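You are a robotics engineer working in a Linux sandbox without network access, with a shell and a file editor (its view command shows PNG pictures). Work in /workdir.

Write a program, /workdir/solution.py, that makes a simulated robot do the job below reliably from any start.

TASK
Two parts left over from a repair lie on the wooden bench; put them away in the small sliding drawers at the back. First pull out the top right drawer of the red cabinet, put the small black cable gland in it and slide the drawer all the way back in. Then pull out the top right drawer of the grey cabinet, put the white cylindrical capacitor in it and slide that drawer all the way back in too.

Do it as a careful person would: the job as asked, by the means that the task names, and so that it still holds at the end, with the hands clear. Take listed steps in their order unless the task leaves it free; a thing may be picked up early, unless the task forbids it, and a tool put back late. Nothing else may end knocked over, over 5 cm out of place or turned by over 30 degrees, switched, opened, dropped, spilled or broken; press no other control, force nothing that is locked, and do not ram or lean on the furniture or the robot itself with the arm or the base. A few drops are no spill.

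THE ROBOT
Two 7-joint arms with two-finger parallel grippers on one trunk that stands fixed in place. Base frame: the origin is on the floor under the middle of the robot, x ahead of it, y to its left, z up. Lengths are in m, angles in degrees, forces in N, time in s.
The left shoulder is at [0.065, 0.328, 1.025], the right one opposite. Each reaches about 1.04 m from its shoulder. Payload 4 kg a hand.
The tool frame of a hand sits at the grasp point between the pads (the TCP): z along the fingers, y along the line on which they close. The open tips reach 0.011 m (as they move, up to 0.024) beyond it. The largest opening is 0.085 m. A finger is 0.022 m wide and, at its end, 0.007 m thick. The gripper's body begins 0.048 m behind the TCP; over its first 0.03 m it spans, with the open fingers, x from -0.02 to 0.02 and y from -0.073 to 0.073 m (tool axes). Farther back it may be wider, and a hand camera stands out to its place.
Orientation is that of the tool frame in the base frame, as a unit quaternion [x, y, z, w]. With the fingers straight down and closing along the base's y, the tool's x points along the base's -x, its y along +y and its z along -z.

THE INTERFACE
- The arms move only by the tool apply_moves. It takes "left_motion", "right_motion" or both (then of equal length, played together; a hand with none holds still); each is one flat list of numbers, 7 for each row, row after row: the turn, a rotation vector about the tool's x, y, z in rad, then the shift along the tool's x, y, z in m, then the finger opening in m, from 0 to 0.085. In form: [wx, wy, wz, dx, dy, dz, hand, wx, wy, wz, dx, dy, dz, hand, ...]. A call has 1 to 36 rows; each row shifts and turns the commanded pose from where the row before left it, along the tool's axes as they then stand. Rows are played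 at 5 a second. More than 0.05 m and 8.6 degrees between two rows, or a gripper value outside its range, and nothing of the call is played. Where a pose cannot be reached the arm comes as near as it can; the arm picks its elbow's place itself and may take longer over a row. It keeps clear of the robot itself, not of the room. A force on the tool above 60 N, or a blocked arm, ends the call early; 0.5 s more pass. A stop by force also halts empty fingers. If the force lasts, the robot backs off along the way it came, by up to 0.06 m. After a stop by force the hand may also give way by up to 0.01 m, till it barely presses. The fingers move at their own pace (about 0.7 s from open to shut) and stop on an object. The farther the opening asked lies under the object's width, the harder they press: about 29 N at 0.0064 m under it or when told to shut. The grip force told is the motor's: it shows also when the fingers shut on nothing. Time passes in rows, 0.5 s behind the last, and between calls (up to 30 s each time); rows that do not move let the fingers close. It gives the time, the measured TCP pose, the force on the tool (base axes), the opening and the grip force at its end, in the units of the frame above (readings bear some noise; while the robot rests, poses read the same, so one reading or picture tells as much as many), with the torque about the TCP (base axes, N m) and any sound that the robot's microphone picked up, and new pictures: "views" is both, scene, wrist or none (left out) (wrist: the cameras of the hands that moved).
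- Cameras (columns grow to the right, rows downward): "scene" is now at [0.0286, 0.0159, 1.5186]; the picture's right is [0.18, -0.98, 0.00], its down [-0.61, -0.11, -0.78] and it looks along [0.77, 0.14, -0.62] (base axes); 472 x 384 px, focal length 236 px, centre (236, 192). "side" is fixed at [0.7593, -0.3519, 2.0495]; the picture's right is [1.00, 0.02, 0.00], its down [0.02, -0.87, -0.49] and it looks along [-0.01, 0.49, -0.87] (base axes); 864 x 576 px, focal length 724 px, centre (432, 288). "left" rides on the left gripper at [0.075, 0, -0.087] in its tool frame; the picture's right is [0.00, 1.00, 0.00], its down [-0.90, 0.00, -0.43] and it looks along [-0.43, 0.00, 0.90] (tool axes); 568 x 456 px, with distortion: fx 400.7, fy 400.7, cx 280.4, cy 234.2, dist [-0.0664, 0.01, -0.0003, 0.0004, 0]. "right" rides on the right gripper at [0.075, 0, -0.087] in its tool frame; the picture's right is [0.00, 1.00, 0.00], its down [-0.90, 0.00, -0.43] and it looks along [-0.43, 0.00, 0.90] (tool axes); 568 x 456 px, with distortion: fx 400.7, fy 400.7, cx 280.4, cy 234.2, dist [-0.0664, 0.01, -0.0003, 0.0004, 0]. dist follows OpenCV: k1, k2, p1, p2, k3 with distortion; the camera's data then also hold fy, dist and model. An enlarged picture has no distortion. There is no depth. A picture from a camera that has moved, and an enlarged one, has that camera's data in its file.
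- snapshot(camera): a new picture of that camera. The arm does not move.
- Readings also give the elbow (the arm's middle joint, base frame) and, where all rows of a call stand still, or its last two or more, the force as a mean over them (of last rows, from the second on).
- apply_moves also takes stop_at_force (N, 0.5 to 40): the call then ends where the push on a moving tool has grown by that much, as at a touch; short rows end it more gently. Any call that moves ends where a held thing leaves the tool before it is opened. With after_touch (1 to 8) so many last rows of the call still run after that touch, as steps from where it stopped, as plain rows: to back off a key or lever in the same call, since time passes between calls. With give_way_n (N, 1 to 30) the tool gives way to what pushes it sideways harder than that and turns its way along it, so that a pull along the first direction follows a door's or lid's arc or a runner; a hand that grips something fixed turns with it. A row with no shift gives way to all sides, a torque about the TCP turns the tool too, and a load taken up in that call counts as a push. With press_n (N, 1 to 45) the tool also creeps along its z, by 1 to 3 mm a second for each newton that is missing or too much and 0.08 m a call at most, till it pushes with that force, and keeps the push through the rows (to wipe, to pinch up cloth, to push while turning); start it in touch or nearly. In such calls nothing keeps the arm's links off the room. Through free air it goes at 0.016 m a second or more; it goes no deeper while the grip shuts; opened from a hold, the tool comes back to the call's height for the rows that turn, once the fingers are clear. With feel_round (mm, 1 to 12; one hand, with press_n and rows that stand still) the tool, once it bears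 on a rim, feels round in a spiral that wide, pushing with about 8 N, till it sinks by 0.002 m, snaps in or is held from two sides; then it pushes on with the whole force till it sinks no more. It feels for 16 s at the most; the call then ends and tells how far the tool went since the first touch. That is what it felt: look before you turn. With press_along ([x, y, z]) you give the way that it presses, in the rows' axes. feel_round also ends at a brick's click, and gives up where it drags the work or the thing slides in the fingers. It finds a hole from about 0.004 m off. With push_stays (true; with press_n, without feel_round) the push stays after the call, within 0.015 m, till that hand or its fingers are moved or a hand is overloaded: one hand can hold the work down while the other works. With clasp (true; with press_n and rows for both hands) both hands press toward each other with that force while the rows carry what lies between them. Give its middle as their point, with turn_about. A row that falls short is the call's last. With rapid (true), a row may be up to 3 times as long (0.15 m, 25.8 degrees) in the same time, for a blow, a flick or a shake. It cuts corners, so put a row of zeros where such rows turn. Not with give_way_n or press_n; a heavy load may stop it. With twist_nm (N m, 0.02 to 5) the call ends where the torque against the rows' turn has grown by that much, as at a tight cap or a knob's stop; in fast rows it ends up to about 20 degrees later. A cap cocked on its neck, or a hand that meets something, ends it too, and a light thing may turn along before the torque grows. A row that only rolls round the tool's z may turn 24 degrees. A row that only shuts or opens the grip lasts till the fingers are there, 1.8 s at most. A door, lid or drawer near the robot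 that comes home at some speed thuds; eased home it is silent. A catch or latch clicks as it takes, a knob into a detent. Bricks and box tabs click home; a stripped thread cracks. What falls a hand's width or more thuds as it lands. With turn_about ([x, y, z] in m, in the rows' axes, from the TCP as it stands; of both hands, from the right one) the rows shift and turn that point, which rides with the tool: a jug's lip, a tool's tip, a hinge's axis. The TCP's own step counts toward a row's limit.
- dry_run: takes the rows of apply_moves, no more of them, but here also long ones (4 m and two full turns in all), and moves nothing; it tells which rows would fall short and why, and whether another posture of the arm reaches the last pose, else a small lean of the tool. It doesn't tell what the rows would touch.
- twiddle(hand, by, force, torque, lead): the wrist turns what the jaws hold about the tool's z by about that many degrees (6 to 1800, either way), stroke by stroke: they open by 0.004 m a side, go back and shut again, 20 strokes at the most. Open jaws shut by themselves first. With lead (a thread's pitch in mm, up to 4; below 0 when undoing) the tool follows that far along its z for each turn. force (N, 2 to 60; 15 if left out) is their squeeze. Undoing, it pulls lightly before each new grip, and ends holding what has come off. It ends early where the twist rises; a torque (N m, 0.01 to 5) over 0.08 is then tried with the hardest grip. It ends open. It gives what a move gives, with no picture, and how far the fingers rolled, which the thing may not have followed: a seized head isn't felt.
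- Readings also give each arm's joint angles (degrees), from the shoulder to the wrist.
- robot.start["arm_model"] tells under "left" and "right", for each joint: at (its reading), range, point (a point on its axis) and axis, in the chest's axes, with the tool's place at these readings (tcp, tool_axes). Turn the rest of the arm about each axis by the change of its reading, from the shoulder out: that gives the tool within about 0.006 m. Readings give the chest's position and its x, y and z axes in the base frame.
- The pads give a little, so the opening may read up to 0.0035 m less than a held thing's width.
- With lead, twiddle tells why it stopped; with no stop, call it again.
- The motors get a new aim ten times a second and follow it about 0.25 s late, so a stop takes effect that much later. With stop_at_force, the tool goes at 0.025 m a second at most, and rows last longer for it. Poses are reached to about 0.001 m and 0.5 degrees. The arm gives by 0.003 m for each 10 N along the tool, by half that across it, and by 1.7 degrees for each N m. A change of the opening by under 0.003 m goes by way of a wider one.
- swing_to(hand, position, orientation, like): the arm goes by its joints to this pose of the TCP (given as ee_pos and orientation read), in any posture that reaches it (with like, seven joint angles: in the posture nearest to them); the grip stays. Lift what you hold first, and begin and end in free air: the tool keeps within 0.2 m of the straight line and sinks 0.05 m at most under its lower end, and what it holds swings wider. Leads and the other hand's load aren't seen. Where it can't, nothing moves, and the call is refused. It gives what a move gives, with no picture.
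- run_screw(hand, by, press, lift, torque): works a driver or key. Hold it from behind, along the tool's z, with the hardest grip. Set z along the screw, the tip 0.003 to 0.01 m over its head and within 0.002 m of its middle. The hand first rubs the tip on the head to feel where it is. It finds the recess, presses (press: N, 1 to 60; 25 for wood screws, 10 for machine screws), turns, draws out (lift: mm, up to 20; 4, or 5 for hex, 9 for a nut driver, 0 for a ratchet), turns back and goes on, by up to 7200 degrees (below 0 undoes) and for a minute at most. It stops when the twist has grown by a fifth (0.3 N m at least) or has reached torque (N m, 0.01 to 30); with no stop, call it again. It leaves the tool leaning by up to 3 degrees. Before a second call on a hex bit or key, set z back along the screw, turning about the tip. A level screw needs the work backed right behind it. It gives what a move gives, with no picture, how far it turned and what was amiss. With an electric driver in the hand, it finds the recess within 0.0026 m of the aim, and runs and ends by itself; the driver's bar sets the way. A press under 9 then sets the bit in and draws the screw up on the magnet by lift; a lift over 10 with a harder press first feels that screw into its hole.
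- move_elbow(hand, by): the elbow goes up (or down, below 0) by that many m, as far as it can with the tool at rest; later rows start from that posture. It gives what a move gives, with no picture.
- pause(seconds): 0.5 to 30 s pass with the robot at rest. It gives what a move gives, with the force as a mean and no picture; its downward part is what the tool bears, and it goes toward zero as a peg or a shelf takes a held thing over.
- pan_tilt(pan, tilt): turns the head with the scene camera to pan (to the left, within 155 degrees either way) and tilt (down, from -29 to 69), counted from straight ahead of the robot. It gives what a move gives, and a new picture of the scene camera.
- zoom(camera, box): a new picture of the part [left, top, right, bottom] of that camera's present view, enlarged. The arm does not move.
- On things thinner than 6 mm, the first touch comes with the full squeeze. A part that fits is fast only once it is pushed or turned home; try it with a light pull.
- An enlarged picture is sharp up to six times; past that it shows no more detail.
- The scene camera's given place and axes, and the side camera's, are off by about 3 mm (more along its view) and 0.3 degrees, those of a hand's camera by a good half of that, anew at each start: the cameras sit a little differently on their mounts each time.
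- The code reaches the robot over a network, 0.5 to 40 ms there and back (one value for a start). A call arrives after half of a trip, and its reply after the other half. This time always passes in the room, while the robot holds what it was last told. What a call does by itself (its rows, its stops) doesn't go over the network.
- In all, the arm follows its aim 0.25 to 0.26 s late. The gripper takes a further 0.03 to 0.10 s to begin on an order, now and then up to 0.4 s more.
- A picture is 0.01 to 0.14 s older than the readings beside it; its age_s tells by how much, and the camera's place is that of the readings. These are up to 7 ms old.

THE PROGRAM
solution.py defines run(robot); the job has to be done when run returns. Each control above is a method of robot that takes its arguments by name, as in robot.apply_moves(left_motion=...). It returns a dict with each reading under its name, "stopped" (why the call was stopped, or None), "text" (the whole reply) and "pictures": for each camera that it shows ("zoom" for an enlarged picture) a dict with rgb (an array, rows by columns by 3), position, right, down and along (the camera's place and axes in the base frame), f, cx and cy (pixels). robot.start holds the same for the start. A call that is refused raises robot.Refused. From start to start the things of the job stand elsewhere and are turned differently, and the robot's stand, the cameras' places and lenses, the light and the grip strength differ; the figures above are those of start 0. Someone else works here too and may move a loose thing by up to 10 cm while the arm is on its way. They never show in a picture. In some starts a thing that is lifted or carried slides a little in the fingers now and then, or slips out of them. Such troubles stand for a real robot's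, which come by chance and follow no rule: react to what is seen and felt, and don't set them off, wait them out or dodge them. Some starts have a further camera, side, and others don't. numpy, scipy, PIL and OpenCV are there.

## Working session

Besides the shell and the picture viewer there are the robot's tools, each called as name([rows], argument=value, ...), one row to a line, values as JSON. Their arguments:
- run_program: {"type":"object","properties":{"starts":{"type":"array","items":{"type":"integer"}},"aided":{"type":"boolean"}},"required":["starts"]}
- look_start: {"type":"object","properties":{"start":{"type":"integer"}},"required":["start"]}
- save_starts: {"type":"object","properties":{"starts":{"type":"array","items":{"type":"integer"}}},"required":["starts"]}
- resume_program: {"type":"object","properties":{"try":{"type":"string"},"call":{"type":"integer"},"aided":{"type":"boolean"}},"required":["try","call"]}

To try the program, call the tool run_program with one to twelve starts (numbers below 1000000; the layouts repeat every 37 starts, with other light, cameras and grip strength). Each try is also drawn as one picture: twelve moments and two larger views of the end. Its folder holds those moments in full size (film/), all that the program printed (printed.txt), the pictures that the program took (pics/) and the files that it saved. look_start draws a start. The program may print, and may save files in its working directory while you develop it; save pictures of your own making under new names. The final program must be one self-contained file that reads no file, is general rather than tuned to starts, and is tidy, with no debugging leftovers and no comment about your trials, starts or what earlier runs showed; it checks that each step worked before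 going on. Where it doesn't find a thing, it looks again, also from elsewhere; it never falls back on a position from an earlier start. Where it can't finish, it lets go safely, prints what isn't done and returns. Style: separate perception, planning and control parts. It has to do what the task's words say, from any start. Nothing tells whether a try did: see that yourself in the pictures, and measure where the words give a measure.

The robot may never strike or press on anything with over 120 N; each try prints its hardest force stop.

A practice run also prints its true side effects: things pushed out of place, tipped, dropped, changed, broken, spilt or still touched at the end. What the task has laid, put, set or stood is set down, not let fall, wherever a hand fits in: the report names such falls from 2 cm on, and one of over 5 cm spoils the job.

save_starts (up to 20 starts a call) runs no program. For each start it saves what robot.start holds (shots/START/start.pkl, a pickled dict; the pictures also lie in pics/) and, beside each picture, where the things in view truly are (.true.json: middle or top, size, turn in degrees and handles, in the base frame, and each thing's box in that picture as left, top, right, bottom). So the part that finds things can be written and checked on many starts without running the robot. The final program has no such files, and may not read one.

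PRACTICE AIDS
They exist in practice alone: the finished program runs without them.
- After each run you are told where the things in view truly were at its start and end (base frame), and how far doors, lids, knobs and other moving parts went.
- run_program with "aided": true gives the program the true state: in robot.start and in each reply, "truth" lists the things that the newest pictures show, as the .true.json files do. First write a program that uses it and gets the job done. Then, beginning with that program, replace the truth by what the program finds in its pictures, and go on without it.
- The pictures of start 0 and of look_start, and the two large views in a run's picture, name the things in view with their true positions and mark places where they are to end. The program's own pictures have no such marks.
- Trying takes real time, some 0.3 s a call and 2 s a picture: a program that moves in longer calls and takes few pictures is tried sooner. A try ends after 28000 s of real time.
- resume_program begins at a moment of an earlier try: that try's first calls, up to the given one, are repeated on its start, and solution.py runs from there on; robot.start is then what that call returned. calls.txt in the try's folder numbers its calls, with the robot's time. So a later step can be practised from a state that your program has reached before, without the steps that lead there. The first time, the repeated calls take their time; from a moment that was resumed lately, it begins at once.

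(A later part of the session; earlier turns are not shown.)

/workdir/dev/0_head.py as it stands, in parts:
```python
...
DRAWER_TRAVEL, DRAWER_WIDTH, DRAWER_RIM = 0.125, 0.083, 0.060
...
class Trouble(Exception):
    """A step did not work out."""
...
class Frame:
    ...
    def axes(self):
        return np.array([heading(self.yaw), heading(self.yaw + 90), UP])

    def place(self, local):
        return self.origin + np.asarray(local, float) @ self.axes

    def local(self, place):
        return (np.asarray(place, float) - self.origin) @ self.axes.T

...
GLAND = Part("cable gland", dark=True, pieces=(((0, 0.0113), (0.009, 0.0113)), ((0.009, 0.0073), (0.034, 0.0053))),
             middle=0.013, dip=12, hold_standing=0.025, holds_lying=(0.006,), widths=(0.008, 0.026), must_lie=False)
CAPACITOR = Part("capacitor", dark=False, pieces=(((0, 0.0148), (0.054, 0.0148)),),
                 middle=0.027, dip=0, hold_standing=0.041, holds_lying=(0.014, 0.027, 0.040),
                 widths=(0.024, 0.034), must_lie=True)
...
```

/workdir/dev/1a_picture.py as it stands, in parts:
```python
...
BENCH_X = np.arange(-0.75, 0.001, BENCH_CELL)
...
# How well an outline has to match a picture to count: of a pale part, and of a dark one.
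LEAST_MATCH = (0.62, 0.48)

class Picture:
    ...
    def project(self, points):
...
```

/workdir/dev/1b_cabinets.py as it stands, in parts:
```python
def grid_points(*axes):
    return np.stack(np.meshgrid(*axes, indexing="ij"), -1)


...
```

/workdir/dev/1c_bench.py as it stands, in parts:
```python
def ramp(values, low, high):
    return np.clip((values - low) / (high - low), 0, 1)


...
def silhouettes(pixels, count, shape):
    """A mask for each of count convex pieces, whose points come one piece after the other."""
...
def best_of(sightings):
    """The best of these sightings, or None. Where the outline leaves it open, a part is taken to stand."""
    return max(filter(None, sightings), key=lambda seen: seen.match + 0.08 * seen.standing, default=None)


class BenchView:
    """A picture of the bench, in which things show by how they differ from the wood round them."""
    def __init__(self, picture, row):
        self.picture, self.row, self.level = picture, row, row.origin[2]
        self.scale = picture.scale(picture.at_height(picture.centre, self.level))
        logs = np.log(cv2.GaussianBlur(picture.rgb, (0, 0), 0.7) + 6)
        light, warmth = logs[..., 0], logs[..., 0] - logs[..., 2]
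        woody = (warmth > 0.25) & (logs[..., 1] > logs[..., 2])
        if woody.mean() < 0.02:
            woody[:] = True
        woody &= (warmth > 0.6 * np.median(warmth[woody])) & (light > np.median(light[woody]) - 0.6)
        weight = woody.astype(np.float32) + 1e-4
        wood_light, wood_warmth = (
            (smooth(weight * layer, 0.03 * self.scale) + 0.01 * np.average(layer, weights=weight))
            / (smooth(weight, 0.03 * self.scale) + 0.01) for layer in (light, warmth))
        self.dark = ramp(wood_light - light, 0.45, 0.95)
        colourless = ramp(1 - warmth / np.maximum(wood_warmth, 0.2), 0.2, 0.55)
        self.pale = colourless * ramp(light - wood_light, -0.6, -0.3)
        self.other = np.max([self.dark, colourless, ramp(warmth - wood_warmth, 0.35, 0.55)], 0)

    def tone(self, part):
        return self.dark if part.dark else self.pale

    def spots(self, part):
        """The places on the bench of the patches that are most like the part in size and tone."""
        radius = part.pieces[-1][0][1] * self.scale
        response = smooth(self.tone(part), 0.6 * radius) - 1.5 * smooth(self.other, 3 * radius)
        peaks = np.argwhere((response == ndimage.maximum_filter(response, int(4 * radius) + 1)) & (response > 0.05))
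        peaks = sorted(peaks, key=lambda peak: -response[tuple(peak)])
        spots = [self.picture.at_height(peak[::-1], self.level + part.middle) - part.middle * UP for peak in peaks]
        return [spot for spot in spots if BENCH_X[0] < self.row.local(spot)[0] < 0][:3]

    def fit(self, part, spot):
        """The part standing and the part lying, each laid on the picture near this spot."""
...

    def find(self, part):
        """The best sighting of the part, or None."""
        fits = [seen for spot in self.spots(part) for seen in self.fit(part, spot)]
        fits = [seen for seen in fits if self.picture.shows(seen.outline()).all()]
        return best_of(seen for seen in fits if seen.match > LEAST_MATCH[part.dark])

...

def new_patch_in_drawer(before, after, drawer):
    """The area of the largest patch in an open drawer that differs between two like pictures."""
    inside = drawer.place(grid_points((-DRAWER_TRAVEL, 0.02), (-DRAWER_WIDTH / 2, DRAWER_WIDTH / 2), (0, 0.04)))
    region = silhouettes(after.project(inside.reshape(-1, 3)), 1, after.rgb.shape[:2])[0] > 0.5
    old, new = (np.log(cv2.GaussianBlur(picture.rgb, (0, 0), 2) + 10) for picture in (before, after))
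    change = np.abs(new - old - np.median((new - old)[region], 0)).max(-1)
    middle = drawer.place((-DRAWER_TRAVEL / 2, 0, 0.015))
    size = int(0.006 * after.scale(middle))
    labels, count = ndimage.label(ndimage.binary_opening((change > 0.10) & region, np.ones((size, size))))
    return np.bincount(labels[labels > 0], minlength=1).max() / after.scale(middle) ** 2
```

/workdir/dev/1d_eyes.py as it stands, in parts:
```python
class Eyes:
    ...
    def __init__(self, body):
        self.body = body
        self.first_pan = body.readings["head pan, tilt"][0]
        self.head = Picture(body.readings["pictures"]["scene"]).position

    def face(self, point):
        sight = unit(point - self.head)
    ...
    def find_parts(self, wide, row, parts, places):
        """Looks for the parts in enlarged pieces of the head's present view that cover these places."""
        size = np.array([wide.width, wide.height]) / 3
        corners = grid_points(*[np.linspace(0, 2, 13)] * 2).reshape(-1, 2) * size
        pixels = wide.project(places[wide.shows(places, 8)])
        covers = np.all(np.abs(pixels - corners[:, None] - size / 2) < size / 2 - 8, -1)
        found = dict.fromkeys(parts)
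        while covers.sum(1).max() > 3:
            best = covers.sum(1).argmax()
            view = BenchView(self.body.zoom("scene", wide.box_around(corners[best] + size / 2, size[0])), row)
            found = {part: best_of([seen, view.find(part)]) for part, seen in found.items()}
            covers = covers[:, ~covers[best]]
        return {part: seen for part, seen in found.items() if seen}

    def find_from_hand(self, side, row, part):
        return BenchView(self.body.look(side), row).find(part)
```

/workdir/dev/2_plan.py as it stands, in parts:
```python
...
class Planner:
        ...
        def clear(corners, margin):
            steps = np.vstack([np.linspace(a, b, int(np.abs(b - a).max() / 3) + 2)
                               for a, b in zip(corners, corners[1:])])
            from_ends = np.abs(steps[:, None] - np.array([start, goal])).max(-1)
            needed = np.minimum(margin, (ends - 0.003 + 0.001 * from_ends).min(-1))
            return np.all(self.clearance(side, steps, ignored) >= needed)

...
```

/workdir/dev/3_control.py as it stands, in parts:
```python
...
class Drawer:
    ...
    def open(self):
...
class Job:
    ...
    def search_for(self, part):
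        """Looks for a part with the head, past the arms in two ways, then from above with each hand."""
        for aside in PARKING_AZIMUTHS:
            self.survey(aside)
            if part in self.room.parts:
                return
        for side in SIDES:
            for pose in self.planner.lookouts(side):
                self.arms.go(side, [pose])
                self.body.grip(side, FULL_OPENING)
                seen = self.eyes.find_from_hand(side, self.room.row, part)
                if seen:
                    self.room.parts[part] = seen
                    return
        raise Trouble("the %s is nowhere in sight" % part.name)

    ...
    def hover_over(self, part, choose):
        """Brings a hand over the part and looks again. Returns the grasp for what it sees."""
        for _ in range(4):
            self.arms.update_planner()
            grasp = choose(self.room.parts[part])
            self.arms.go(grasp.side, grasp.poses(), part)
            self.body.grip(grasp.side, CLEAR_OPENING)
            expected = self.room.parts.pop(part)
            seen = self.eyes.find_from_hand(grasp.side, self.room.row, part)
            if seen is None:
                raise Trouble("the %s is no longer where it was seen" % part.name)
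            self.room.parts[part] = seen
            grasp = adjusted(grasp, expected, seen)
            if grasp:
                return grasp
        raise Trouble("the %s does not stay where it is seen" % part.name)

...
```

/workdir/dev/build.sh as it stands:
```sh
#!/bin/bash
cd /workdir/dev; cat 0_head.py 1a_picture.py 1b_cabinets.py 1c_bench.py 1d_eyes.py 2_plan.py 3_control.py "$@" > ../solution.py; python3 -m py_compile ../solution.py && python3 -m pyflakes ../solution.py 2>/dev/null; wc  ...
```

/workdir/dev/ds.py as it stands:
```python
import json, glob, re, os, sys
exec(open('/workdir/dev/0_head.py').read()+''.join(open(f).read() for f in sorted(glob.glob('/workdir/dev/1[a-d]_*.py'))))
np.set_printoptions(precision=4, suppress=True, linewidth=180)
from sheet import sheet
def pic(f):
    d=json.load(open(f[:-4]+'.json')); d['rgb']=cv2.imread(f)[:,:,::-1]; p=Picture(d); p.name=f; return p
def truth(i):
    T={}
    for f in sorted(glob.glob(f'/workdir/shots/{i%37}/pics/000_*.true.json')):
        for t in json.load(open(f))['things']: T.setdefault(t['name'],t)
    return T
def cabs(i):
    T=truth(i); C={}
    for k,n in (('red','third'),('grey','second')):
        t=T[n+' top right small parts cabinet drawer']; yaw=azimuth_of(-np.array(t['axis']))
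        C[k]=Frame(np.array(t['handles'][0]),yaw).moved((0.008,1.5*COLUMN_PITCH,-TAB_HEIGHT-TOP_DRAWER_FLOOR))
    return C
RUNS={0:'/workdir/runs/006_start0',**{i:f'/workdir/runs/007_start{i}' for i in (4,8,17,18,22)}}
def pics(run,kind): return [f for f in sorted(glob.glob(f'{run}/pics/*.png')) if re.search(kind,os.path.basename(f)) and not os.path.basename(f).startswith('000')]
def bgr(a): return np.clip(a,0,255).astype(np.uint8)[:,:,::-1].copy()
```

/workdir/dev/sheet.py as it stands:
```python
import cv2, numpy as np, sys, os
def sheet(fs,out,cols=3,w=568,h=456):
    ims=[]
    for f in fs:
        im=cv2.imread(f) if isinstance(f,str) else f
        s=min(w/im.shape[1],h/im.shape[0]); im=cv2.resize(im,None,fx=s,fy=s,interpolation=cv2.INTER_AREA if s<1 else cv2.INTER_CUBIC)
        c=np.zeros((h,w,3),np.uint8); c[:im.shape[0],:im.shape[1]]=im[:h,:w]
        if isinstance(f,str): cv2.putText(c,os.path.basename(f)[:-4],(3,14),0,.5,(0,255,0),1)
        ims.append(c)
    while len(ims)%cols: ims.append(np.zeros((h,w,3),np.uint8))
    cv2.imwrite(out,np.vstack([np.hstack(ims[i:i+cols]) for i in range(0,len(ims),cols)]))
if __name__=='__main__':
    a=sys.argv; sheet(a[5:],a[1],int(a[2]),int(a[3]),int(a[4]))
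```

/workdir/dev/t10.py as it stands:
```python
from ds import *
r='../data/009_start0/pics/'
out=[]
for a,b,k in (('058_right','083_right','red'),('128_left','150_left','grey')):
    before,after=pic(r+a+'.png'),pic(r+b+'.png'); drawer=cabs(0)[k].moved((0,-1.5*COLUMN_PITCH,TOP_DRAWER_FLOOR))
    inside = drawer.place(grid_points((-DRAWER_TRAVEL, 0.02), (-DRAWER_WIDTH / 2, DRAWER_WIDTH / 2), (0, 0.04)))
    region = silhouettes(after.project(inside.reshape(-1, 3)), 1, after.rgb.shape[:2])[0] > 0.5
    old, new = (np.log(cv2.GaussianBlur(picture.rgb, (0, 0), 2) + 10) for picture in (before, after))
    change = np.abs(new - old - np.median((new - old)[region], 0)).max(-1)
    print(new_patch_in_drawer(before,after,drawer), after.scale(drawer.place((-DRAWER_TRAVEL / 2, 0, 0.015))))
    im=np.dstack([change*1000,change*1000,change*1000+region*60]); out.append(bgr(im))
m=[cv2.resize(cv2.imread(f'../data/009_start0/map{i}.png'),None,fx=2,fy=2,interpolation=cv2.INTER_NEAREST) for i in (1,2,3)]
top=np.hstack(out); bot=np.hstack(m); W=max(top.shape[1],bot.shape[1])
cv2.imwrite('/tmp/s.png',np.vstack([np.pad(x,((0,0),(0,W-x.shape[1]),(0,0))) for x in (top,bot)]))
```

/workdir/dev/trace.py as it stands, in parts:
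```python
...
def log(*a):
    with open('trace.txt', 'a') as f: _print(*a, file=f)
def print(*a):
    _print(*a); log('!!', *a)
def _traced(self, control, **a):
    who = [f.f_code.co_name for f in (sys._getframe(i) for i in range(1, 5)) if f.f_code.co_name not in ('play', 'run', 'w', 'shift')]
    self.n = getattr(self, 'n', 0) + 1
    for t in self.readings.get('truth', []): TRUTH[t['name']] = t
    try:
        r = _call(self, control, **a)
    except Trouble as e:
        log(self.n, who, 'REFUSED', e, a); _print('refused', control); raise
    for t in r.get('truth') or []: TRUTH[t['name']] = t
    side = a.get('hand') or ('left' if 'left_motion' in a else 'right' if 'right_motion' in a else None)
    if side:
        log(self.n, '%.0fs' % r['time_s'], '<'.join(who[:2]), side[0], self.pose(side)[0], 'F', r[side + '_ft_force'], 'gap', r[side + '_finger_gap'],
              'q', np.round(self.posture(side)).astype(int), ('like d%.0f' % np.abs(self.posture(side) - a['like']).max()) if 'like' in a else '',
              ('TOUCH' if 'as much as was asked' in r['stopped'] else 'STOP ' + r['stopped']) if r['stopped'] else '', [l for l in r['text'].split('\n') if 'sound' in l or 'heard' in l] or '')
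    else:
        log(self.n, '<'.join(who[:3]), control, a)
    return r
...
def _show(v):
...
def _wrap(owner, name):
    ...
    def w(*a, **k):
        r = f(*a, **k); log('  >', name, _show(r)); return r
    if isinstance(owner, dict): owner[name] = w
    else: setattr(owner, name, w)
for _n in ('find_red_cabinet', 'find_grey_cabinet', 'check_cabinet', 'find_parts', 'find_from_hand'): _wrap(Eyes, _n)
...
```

View /tmp/s.png

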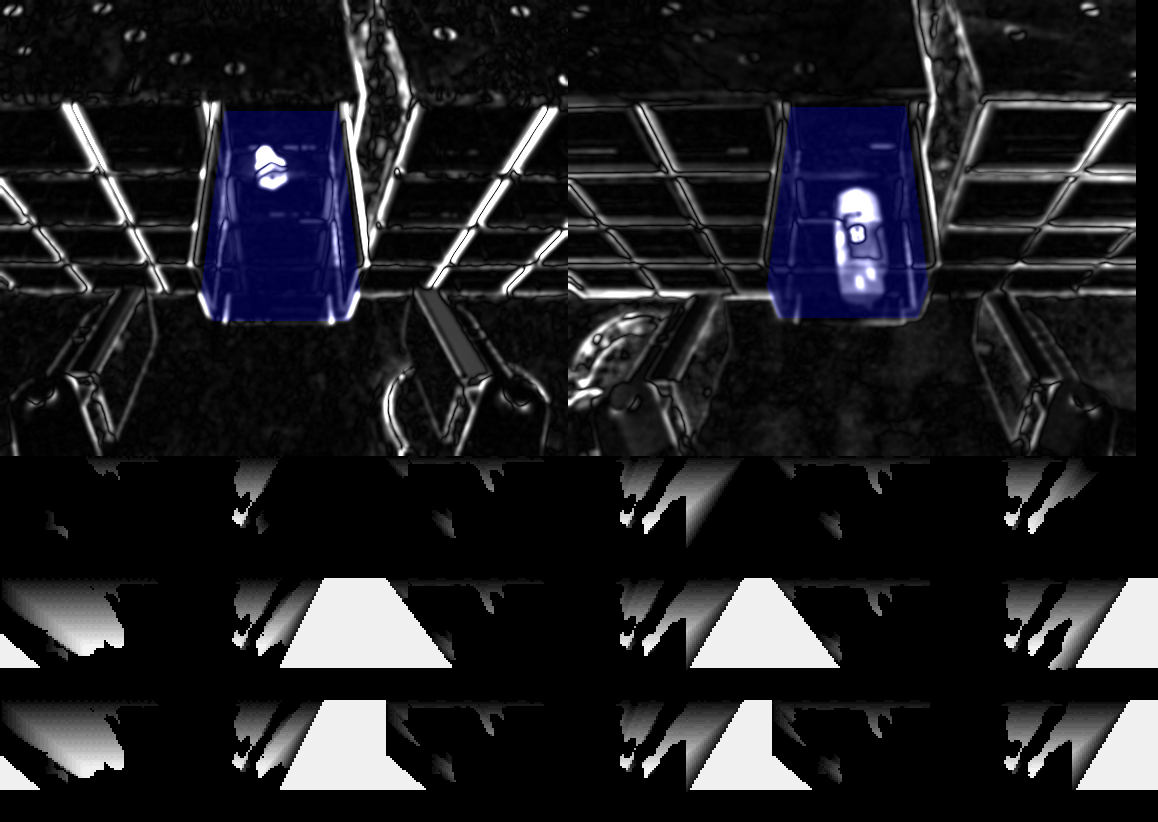

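```bash
cd /workdir/dev; python3 - <<'E'
s=open('1c_bench.py').read()
a=s.index('def new_patch_in_drawer')
s=s[:a]+'''def new_area_in_drawer(before, after, drawer):
    """How much of an open drawer's inside differs between two pictures from nearly the same place."""
    inside = drawer.place(grid_points((-DRAWER_TRAVEL, 0.02), (-DRAWER_WIDTH / 2, DRAWER_WIDTH / 2), (0, 0.04)))
    region = silhouettes(after.project(inside.reshape(-1, 3)), 1, after.rgb.shape[:2])[0] > 0.5
    old, new = (np.log(cv2.GaussianBlur(picture.rgb, (0, 0), 1.5) + 10) for picture in (before, after))
    new -= np.median((new - old)[region], 0)
    scale = after.scale(drawer.place((-DRAWER_TRAVEL / 2, 0, 0.015)))
    play = np.ones((int(0.005 * scale) | 1,) * 2)
    change = np.maximum(new - cv2.dilate(old, play), cv2.erode(old, play) - new).max(-1)
    return ndimage.binary_opening((change > 0.08) & region, np.ones((3, 3))).sum() / scale ** 2


'''
open('1c_bench.py','w').write(s)
E
sed -i 's/new_patch_in_drawer/new_area_in_drawer/' 3_control.py trace.py t10.py; python3 t10.py
cd ../data/009_start0/pics;  python3 /workdir/dev/sheet.py /tmp/s.png 3 629 512 022_zoom.png 024_zoom.png 029_zoom.png
```

```text
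0.00039143792007857064 1507.8688022434012
0.0013771140312875628 1527.2242685579088
```

View /tmp/s.png

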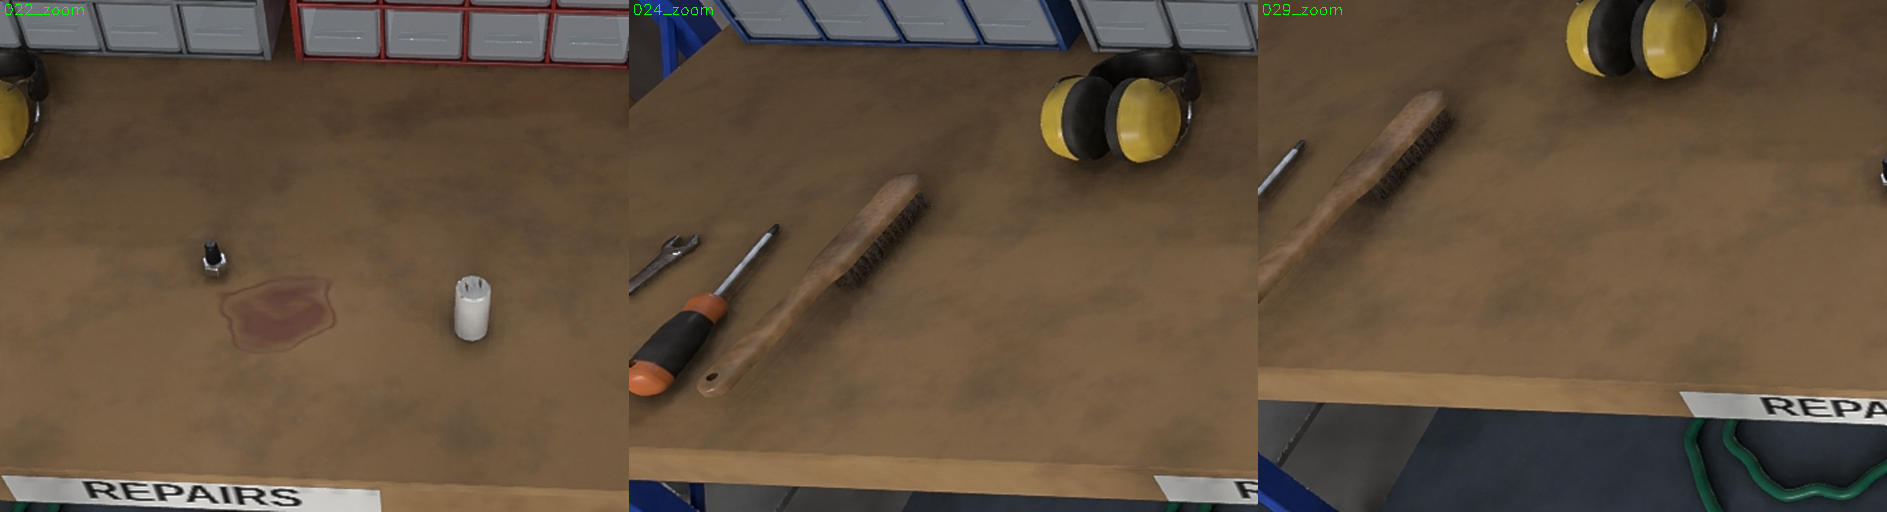

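```bash
cd /workdir/dev; python3 - <<'E'
s=open('1c_bench.py').read()
s=s.replace('''        self.dark = ramp(wood_light - light, 0.45, 0.95)
        colourless = ramp(1 - warmth / np.maximum(wood_warmth, 0.2), 0.2, 0.55)
        self.pale = colourless * ramp(light - wood_light, -0.6, -0.3)
        self.other = np.max([self.dark, colourless, ramp(warmth - wood_warmth, 0.35, 0.55)], 0)

    def tone(self, part):
        return self.dark if part.dark else self.pale
''','''        self.dark = ramp(wood_light - light, 0.45, 0.95)
        colourless = ramp(1 - warmth / np.maximum(wood_warmth, 0.2), 0.2, 0.55)
        self.black, self.pale = colourless * self.dark, colourless * ramp(light - wood_light, -0.6, -0.3)
        self.other = np.max([self.dark, colourless, ramp(warmth - wood_warmth, 0.35, 0.55)], 0)

    def tone(self, part):
        return self.black if part.dark else self.pale
''')
s=s.replace('''        return [spot for spot in spots if BENCH_X[0] < self.row.local(spot)[0] < 0][:3]
''','''        return [spot for spot in spots if BENCH_X[0] < self.row.local(spot)[0] < 0]
''')
s=s.replace('''    def find(self, part):
        """The best sighting of the part, or None."""
        fits = [seen for spot in self.spots(part) for seen in self.fit(part, spot)]
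''','''    def find(self, part, false_leads):
        """The best sighting of the part away from these places, or None."""
        spots = [spot for spot in self.spots(part) if all(np.hypot(*(spot - lead)[:2]) > 0.025 for lead in false_leads)]
        fits = [seen for spot in spots[:3] for seen in self.fit(part, spot)]
''')
open('1c_bench.py','w').write(s)
s=open('1d_eyes.py').read()
s=s.replace('''["scene"]).position
''','''["scene"]).position
        self.false_leads = []       # places where a closer look showed no part
''',1)
s=s.replace("view.find(part)]","view.find(part, self.false_leads)]").replace("row).find(part)","row).find(part, self.false_leads)")
open('1d_eyes.py','w').write(s)
s=open('3_control.py').read()
s=s.replace('''            if seen is None:
                raise Trouble("the %s is no longer''','''            if seen is None:
                self.eyes.false_leads.append(expected.centre)
                raise Trouble("the %s is no longer''')
s=s.replace('''        raise Trouble("the %s is nowhere in sight" % part.name)''','''        self.eyes.false_leads.clear()
        raise Trouble("the %s is nowhere in sight" % part.name)''')
open('3_control.py','w').write(s)
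s=open('trace.py').read()
s=s.replace("('play', 'run', 'w', 'shift')","('play', 'run', 'w', 'shift', '_traced')").replace("range(1, 5)","range(1, 7)")
s=s.replace("r = f(*a, **k); log('  >', name, _show(r)); return r","r = f(*a, **k)\n        if r is not None: log('  >', name, _show(r))\n        return r")
open('trace.py','w').write(s)
E
cat > t11.py <<'E'
from ds import *
from multiprocessing import Pool
def one(a):
    f,i=a; T=truth(i); v=BenchView(pic(f),cabs(i)['red']); out=[]
    for part in (GLAND,CAPACITOR):
        for spot in v.spots(part)[:3]:
            fits=v.fit(part,spot); d=np.hypot(*(spot-T[part.name]['centre'])[:2])
            m=max(s.match for s in fits)
            if d<.03 or m>.35: out.append('%s%s %.2f/%.2f'%(part.name[:3],'*' if d<.03 else '',fits[0].match,fits[1].match))
    return f[-32:]+' '+'; '.join(out) if out else ''
if __name__=='__main__':
    J=[]
    for r in sys.argv[1:]:
        i=int(r.split('start')[1].strip('/'))
        for f in pics(r,'zoom|left|right'):
            p=pic(f)
            if p.axes[2][2]<-.5 and (('zoom' in f and 650<p.focal[0]<760) or p.axes[2][2]<-.9): J.append((f,i))
    print('\n'.join(filter(None,Pool(2).map(one,J))))
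E
python3 t11.py ../data/009_start0 ../data/008_start6 ../data/008_start20
```

```text
ata/009_start0/pics/022_zoom.png cab* 0.64/0.71; cap* 0.97/0.92; cap 0.40/0.51
ata/009_start0/pics/023_zoom.png cab 0.37/0.40; cab 0.37/0.34; cap 0.34/0.47; cap 0.37/0.38
ata/009_start0/pics/024_zoom.png cab 0.33/0.37; cap 0.32/0.45
ata/009_start0/pics/026_zoom.png cab 0.34/0.36; cap 0.40/0.46
ata/009_start0/pics/027_zoom.png cab* 0.65/0.72; cap* 0.97/0.92; cap 0.36/0.46
ata/009_start0/pics/029_zoom.png cab* 0.41/0.60; cap 0.31/0.63; cap 0.33/0.48
ata/009_start0/pics/030_zoom.png cap 0.42/0.38
ta/009_start0/pics/064_right.png cab* 0.77/0.44; cab 0.28/0.39; cab 0.25/0.37; cap 0.40/0.53
ata/009_start0/pics/099_zoom.png cab 0.36/0.35; cap* 0.97/0.92; cap 0.42/0.54
ata/009_start0/pics/100_zoom.png cab 0.35/0.38; cab 0.34/0.35; cap 0.34/0.48; cap 0.37/0.38
ata/009_start0/pics/101_zoom.png cab 0.34/0.38; cap 0.30/0.43
ata/009_start0/pics/102_zoom.png cab 0.39/0.36; cab 0.32/0.35; cab 0.34/0.35; cap 0.38/0.42
ata/009_start0/pics/103_zoom.png cap* 0.97/0.92; cap 0.37/0.46; cap 0.30/0.48
ata/009_start0/pics/104_zoom.png cap 0.23/0.35; cap 0.32/0.46
ata/009_start0/pics/105_zoom.png cap 0.38/0.35
ata/009_start0/pics/133_left.png cab 0.31/0.35; cap* 0.95/0.60; cap 0.37/0.43; cap 0.36/0.43
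```

```bash
cd /workdir/dev; sed -i 's/seen.match + 0.08 \* seen.standing/seen.match + 0.12 * seen.standing/' 1c_bench.py; sed -i 's/LEAST_MATCH = (0.62, 0.48)/LEAST_MATCH = (0.66, 0.48)/' 1a_picture.py; ./build.sh trace.py
```

```text
1531 ../solution.py
```

run_program(starts=[4,22,17,3], aided=true)

```text
start 4: the program ran to its end; ended at 202 s after 98 calls; force stops 0; side effects: none; picture: runs/010_start4/film.png
truly, at the start (base frame, m): third top right small parts cabinet drawer middle [0.551, -0.842, 1.098], slid to 0.0 (shut 0.0, open 0.125); cable gland middle [0.494, -0.248, 0.867], turned 106.0 degrees; third top right small parts cabinet drawer inside top [0.552, -0.843, 1.081], turned -135.0 degrees; second top right small parts cabinet drawer middle [0.855, -0.538, 1.098], slid to 0.0 (shut 0.0, open 0.125); capacitor middle [0.247, -0.387, 0.881], turned 83.0 degrees; returned pump middle [0.131, -0.632, 0.99], turned -115.0 degrees
truly, at the end (base frame, m): third top right small parts cabinet drawer middle [0.551, -0.842, 1.098], slid to 0.0 (shut 0.0, open 0.125); cable gland middle [0.494, -0.248, 0.867], turned 106.0 degrees; second top right small parts cabinet drawer middle [0.855, -0.538, 1.098], slid to -0.0 (shut 0.0, open 0.125); capacitor middle [0.857, -0.529, 1.096], turned 45.0 degrees; second top right small parts cabinet drawer inside top [0.856, -0.539, 1.081], turned -135.0 degrees; returned pump middle [0.008, -0.71, 0.99], turned -150.0 degrees; oil can middle [0.057, -0.933, 0.943], turned -135.0 degrees; fourth top right small parts cabinet drawer middle [0.247, -1.146, 1.098], slid to 0.0 (shut 0.0, open 0.125); fourth top third small parts cabinet drawer middle [0.316, -1.077, 1.098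], slid to 0.0 (shut 0.0, open 0.125); fourth second right small parts cabinet drawer middle [0.247, -1.146, 1.025], slid to 0.0 (shut 0.0, open 0.125)
truly, parts that move: third top right small parts cabinet drawer slides from 0 (shut) to 125 (open) mm: 0 at the start, 0 to 0 on the way, 0 at the end; second top right small parts cabinet drawer slides from 0 (shut) to 125 (open) mm: 0 at the start, 0 to 124.8 on the way, -0 at the end; third top left small parts cabinet drawer slides from 0 (shut) to 125 (open) mm: 0 at the start, 0 to 0 on the way, 0 at the end; third top second small parts cabinet drawer slides from 0 (shut) to 125 (open) mm: 0 at the start, 0 to 0 on the way, 0 at the end; third top third small parts cabinet drawer slides from 0 (shut) to 125 (open) mm: 0 at the start, 0 to 0 on the way, 0 at the end; third second left small parts cabinet drawer slides from 0 (shut) to 125 (open) mm: 0 at the start, 0 to 0 on the way, 0 at the end; third second second small parts cabinet drawer slides from 0 (shut) to 125 (open) mm: 0 at the start, 0 to 0 on the way, 0 at the end; second second right small parts cabinet drawer slides from 0 (shut) to 125 (open) mm: 0 at the start, 0 to 0 on the way, 0 at the end
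Trying again: the cabinet is not where it was seen.
Trying again: the cabinet is not where it was seen.
Not done: putting the cable gland away in the red cabinet: the cabinet is not where it was seen.

start 22: the program ran to its end; ended at 291 s after 144 calls; force stops 0; side effects: none; picture: runs/010_start22/film.png
truly, at the start (base frame, m): third top right small parts cabinet drawer middle [0.785, -0.305, 1.098], slid to 0.0 (shut 0.0, open 0.125); cable gland middle [0.466, -0.053, 0.867], turned 145.0 degrees; third top right small parts cabinet drawer inside top [0.787, -0.305, 1.081], turned -90.0 degrees; second top right small parts cabinet drawer middle [0.785, 0.125, 1.098], slid to 0.0 (shut 0.0, open 0.125); capacitor middle [0.209, -0.18, 0.881], turned -70.0 degrees; returned pump middle [0.34, -0.454, 0.99], turned -70.0 degrees; ear defenders middle [0.58, 0.37, 0.891], turned -90.0 degrees; returned pump middle [0.308, -0.597, 0.99], turned -105.0 degrees; safety goggles middle [0.55, -0.5, 0.887], turned -80.0 degrees; wire brush middle [0.32, 0.55, 0.87], turned -5.0 degrees; second top second small parts cabinet drawer middle [0.785, 0.319, 1.098], slid to 0.0 (shut 0.0, open 0.125); second top left small parts cabinet drawer middle [0.785, 0.416, 1.098], slid to 0.0 (shut 0.0, open 0.125); cross screwdriver middle [0.3, 0.65, 0.865], turned 5.0 degrees; second second second small parts cabinet drawer middle [0.785, 0.319, 1.025], slid to 0.0 (shut 0.0, open 0.125); third second right small parts cabinet drawer middle [0.785, -0.305, 1.025], slid to 0.0 (shut 0.0, open 0.125); fourth top left small parts cabinet drawer middle [0.785, -0.444, 1.098], slid to 0.0 (shut 0.0, open 0.125)
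truly, at the end (base frame, m): third top right small parts cabinet drawer middle [0.785, -0.305, 1.098], slid to -0.0 (shut 0.0, open 0.125); cable gland middle [0.776, -0.307, 1.098], turned 69.0 degrees; third top right small parts cabinet drawer inside top [0.787, -0.305, 1.081], turned -90.0 degrees; second top right small parts cabinet drawer middle [0.785, 0.125, 1.098], slid to -0.0 (shut 0.0, open 0.125); capacitor middle [0.775, 0.125, 1.096], turned -90.0 degrees
truly, parts that move: third top right small parts cabinet drawer slides from 0 (shut) to 125 (open) mm: 0 at the start, 0 to 124.8 on the way, -0 at the end; second top right small parts cabinet drawer slides from 0 (shut) to 125 (open) mm: 0 at the start, 0 to 124.8 on the way, -0 at the end; second top second small parts cabinet drawer slides from 0 (shut) to 125 (open) mm: 0 at the start, 0 to 0 on the way, 0 at the end; second top left small parts cabinet drawer slides from 0 (shut) to 125 (open) mm: 0 at the start, 0 to 0 on the way, 0 at the end; second second second small parts cabinet drawer slides from 0 (shut) to 125 (open) mm: 0 at the start, 0 to 0 on the way, 0 at the end; third second right small parts cabinet drawer slides from 0 (shut) to 125 (open) mm: 0 at the start, 0 to 0 on the way, 0 at the end; fourth top left small parts cabinet drawer slides from 0 (shut) to 125 (open) mm: 0 at the start, 0 to 0 on the way, 0 at the end; third top third small parts cabinet drawer slides from 0 (shut) to 125 (open) mm: 0 at the start, 0 to 0 on the way, 0 at the end
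Both parts are put away, and both drawers are shut.

start 17: the program ran to its end; ended at 271 s after 125 calls; force stops 0; side effects: none; picture: runs/010_start17/film.png
truly, at the start (base frame, m): third top right small parts cabinet drawer middle [0.835, -0.155, 1.098], slid to 0.0 (shut 0.0, open 0.125); cable gland middle [0.556, 0.179, 0.867], turned -13.0 degrees; third top right small parts cabinet drawer inside top [0.837, -0.155, 1.081], turned -90.0 degrees; second top right small parts cabinet drawer middle [0.835, 0.275, 1.098], slid to 0.0 (shut 0.0, open 0.125); capacitor middle [0.368, -0.065, 0.881], turned 68.0 degrees; returned pump middle [0.391, -0.304, 0.991], turned -69.0 degrees; returned pump middle [0.358, -0.447, 0.99], turned -105.0 degrees; safety goggles middle [0.6, -0.35, 0.887], turned -80.0 degrees; ear defenders middle [0.63, 0.511, 0.891], turned -90.0 degrees; oil can middle [0.55, -0.57, 0.943], turned -90.0 degrees; wire brush middle [0.37, 0.7, 0.87], turned -5.0 degrees
truly, at the end (base frame, m): third top right small parts cabinet drawer middle [0.71, -0.155, 1.098], slid to 0.1247 (shut 0.0, open 0.125); cable gland middle [0.62, 0.18, 0.867], turned -21.0 degrees; third top right small parts cabinet drawer inside top [0.712, -0.155, 1.081], turned -90.0 degrees; second top right small parts cabinet drawer middle [0.835, 0.275, 1.098], slid to -0.0 (shut 0.0, open 0.125); capacitor middle [0.823, 0.271, 1.096], turned -90.0 degrees; second top right small parts cabinet drawer inside top [0.837, 0.275, 1.081], turned -90.0 degrees
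truly, parts that move: third top right small parts cabinet drawer slides from 0 (shut) to 125 (open) mm: 0 at the start, 0 to 124.8 on the way, 124.7 at the end; second top right small parts cabinet drawer slides from 0 (shut) to 125 (open) mm: 0 at the start, 0 to 124.8 on the way, -0 at the end; fourth top third small parts cabinet drawer slides from 0 (shut) to 125 (open) mm: 0 at the start, 0 to 0 on the way, 0 at the end; fourth top second small parts cabinet drawer slides from 0 (shut) to 125 (open) mm: 0 at the start, 0 to 0 on the way, 0 at the end; fourth top right small parts cabinet drawer slides from 0 (shut) to 125 (open) mm: 0 at the start, 0 to 0 on the way, 0 at the end; fourth top left small parts cabinet drawer slides from 0 (shut) to 125 (open) mm: 0 at the start, 0 to 0 on the way, 0 at the end; fourth second third small parts cabinet drawer slides from 0 (shut) to 125 (open) mm: 0 at the start, 0 to 0 on the way, 0 at the end; fourth second second small parts cabinet drawer slides from 0 (shut) to 125 (open) mm: 0 at the start, 0 to 0 on the way, 0 at the end
Trying again: the fingers missed the cable gland.
Trying again: the right hand cannot get to its place.
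Trying again: the right hand cannot get to its place.
Trying again: the right hand cannot get to its place.
Trying again: the right hand cannot get to its place.
Trying again: the right hand cannot get to its place.
Trying again: the right hand cannot get to its place.
Trying again: the right hand cannot get to its place.
Not done: putting the cable gland away in the red cabinet: the right hand cannot get to its place.

start 3: the program ran to its end; ended at 248 s after 125 calls; force stops 0; side effects: none; picture: runs/010_start3/film.png
truly, at the start (base frame, m): third top right small parts cabinet drawer middle [0.985, -0.205, 1.098], slid to 0.0 (shut 0.0, open 0.125); cable gland middle [0.511, 0.14, 0.867], turned 45.0 degrees; third top right small parts cabinet drawer inside top [0.987, -0.205, 1.081], turned -90.0 degrees; second top right small parts cabinet drawer middle [0.985, 0.225, 1.098], slid to 0.0 (shut 0.0, open 0.125); capacitor middle [0.691, -0.108, 0.881], turned -136.0 degrees; returned pump middle [0.54, -0.354, 0.99], turned -70.0 degrees; returned pump middle [0.508, -0.497, 0.99], turned -105.0 degrees; safety goggles middle [0.75, -0.4, 0.887], turned -80.0 degrees; wire brush middle [0.52, 0.65, 0.87], turned -5.0 degrees; ear defenders middle [0.78, 0.357, 0.891], turned -90.0 degrees
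truly, at the end (base frame, m): third top right small parts cabinet drawer middle [0.985, -0.205, 1.098], slid to -0.0 (shut 0.0, open 0.125); cable gland middle [0.988, -0.205, 1.098], turned -5.0 degrees; second top right small parts cabinet drawer middle [0.86, 0.225, 1.098], slid to 0.1248 (shut 0.0, open 0.125); capacitor middle [0.692, -0.107, 0.881], turned -136.0 degrees; second top right small parts cabinet drawer inside top [0.862, 0.225, 1.081], turned -90.0 degrees
truly, parts that move: third top right small parts cabinet drawer slides from 0 (shut) to 125 (open) mm: 0 at the start, 0 to 124.8 on the way, -0 at the end; second top right small parts cabinet drawer slides from 0 (shut) to 125 (open) mm: 0 at the start, 0 to 124.8 on the way, 124.8 at the end; third top third small parts cabinet drawer slides from 0 (shut) to 125 (open) mm: 0 at the start, 0 to 0 on the way, 0 at the end; fourth top left small parts cabinet drawer slides from 0 (shut) to 125 (open) mm: 0 at the start, 0 to 0 on the way, 0 at the end; third second right small parts cabinet drawer slides from 0 (shut) to 125 (open) mm: 0 at the start, 0 to 0 on the way, 0 at the end; third second third small parts cabinet drawer slides from 0 (shut) to 125 (open) mm: 0 at the start, 0 to 0 on the way, 0 at the end; third top second small parts cabinet drawer slides from 0 (shut) to 125 (open) mm: 0 at the start, 0 to 0 on the way, 0 at the end; fourth second left small parts cabinet drawer slides from 0 (shut) to 125 (open) mm: 0 at the start, 0 to 0 on the way, 0 at the end
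Trying again: the left hand cannot get to its place.
Trying again: the left hand cannot get to its place.
Trying again: the left hand cannot get to its place.
Trying again: the left hand cannot get to its place.
Trying again: the left hand cannot get to its place.
Trying again: the left hand cannot get to its place.
Trying again: the left hand cannot get to its place.
Trying again: the left hand cannot get to its place.
Not done: putting the capacitor away in the grey cabinet: the left hand cannot get to its place.
```

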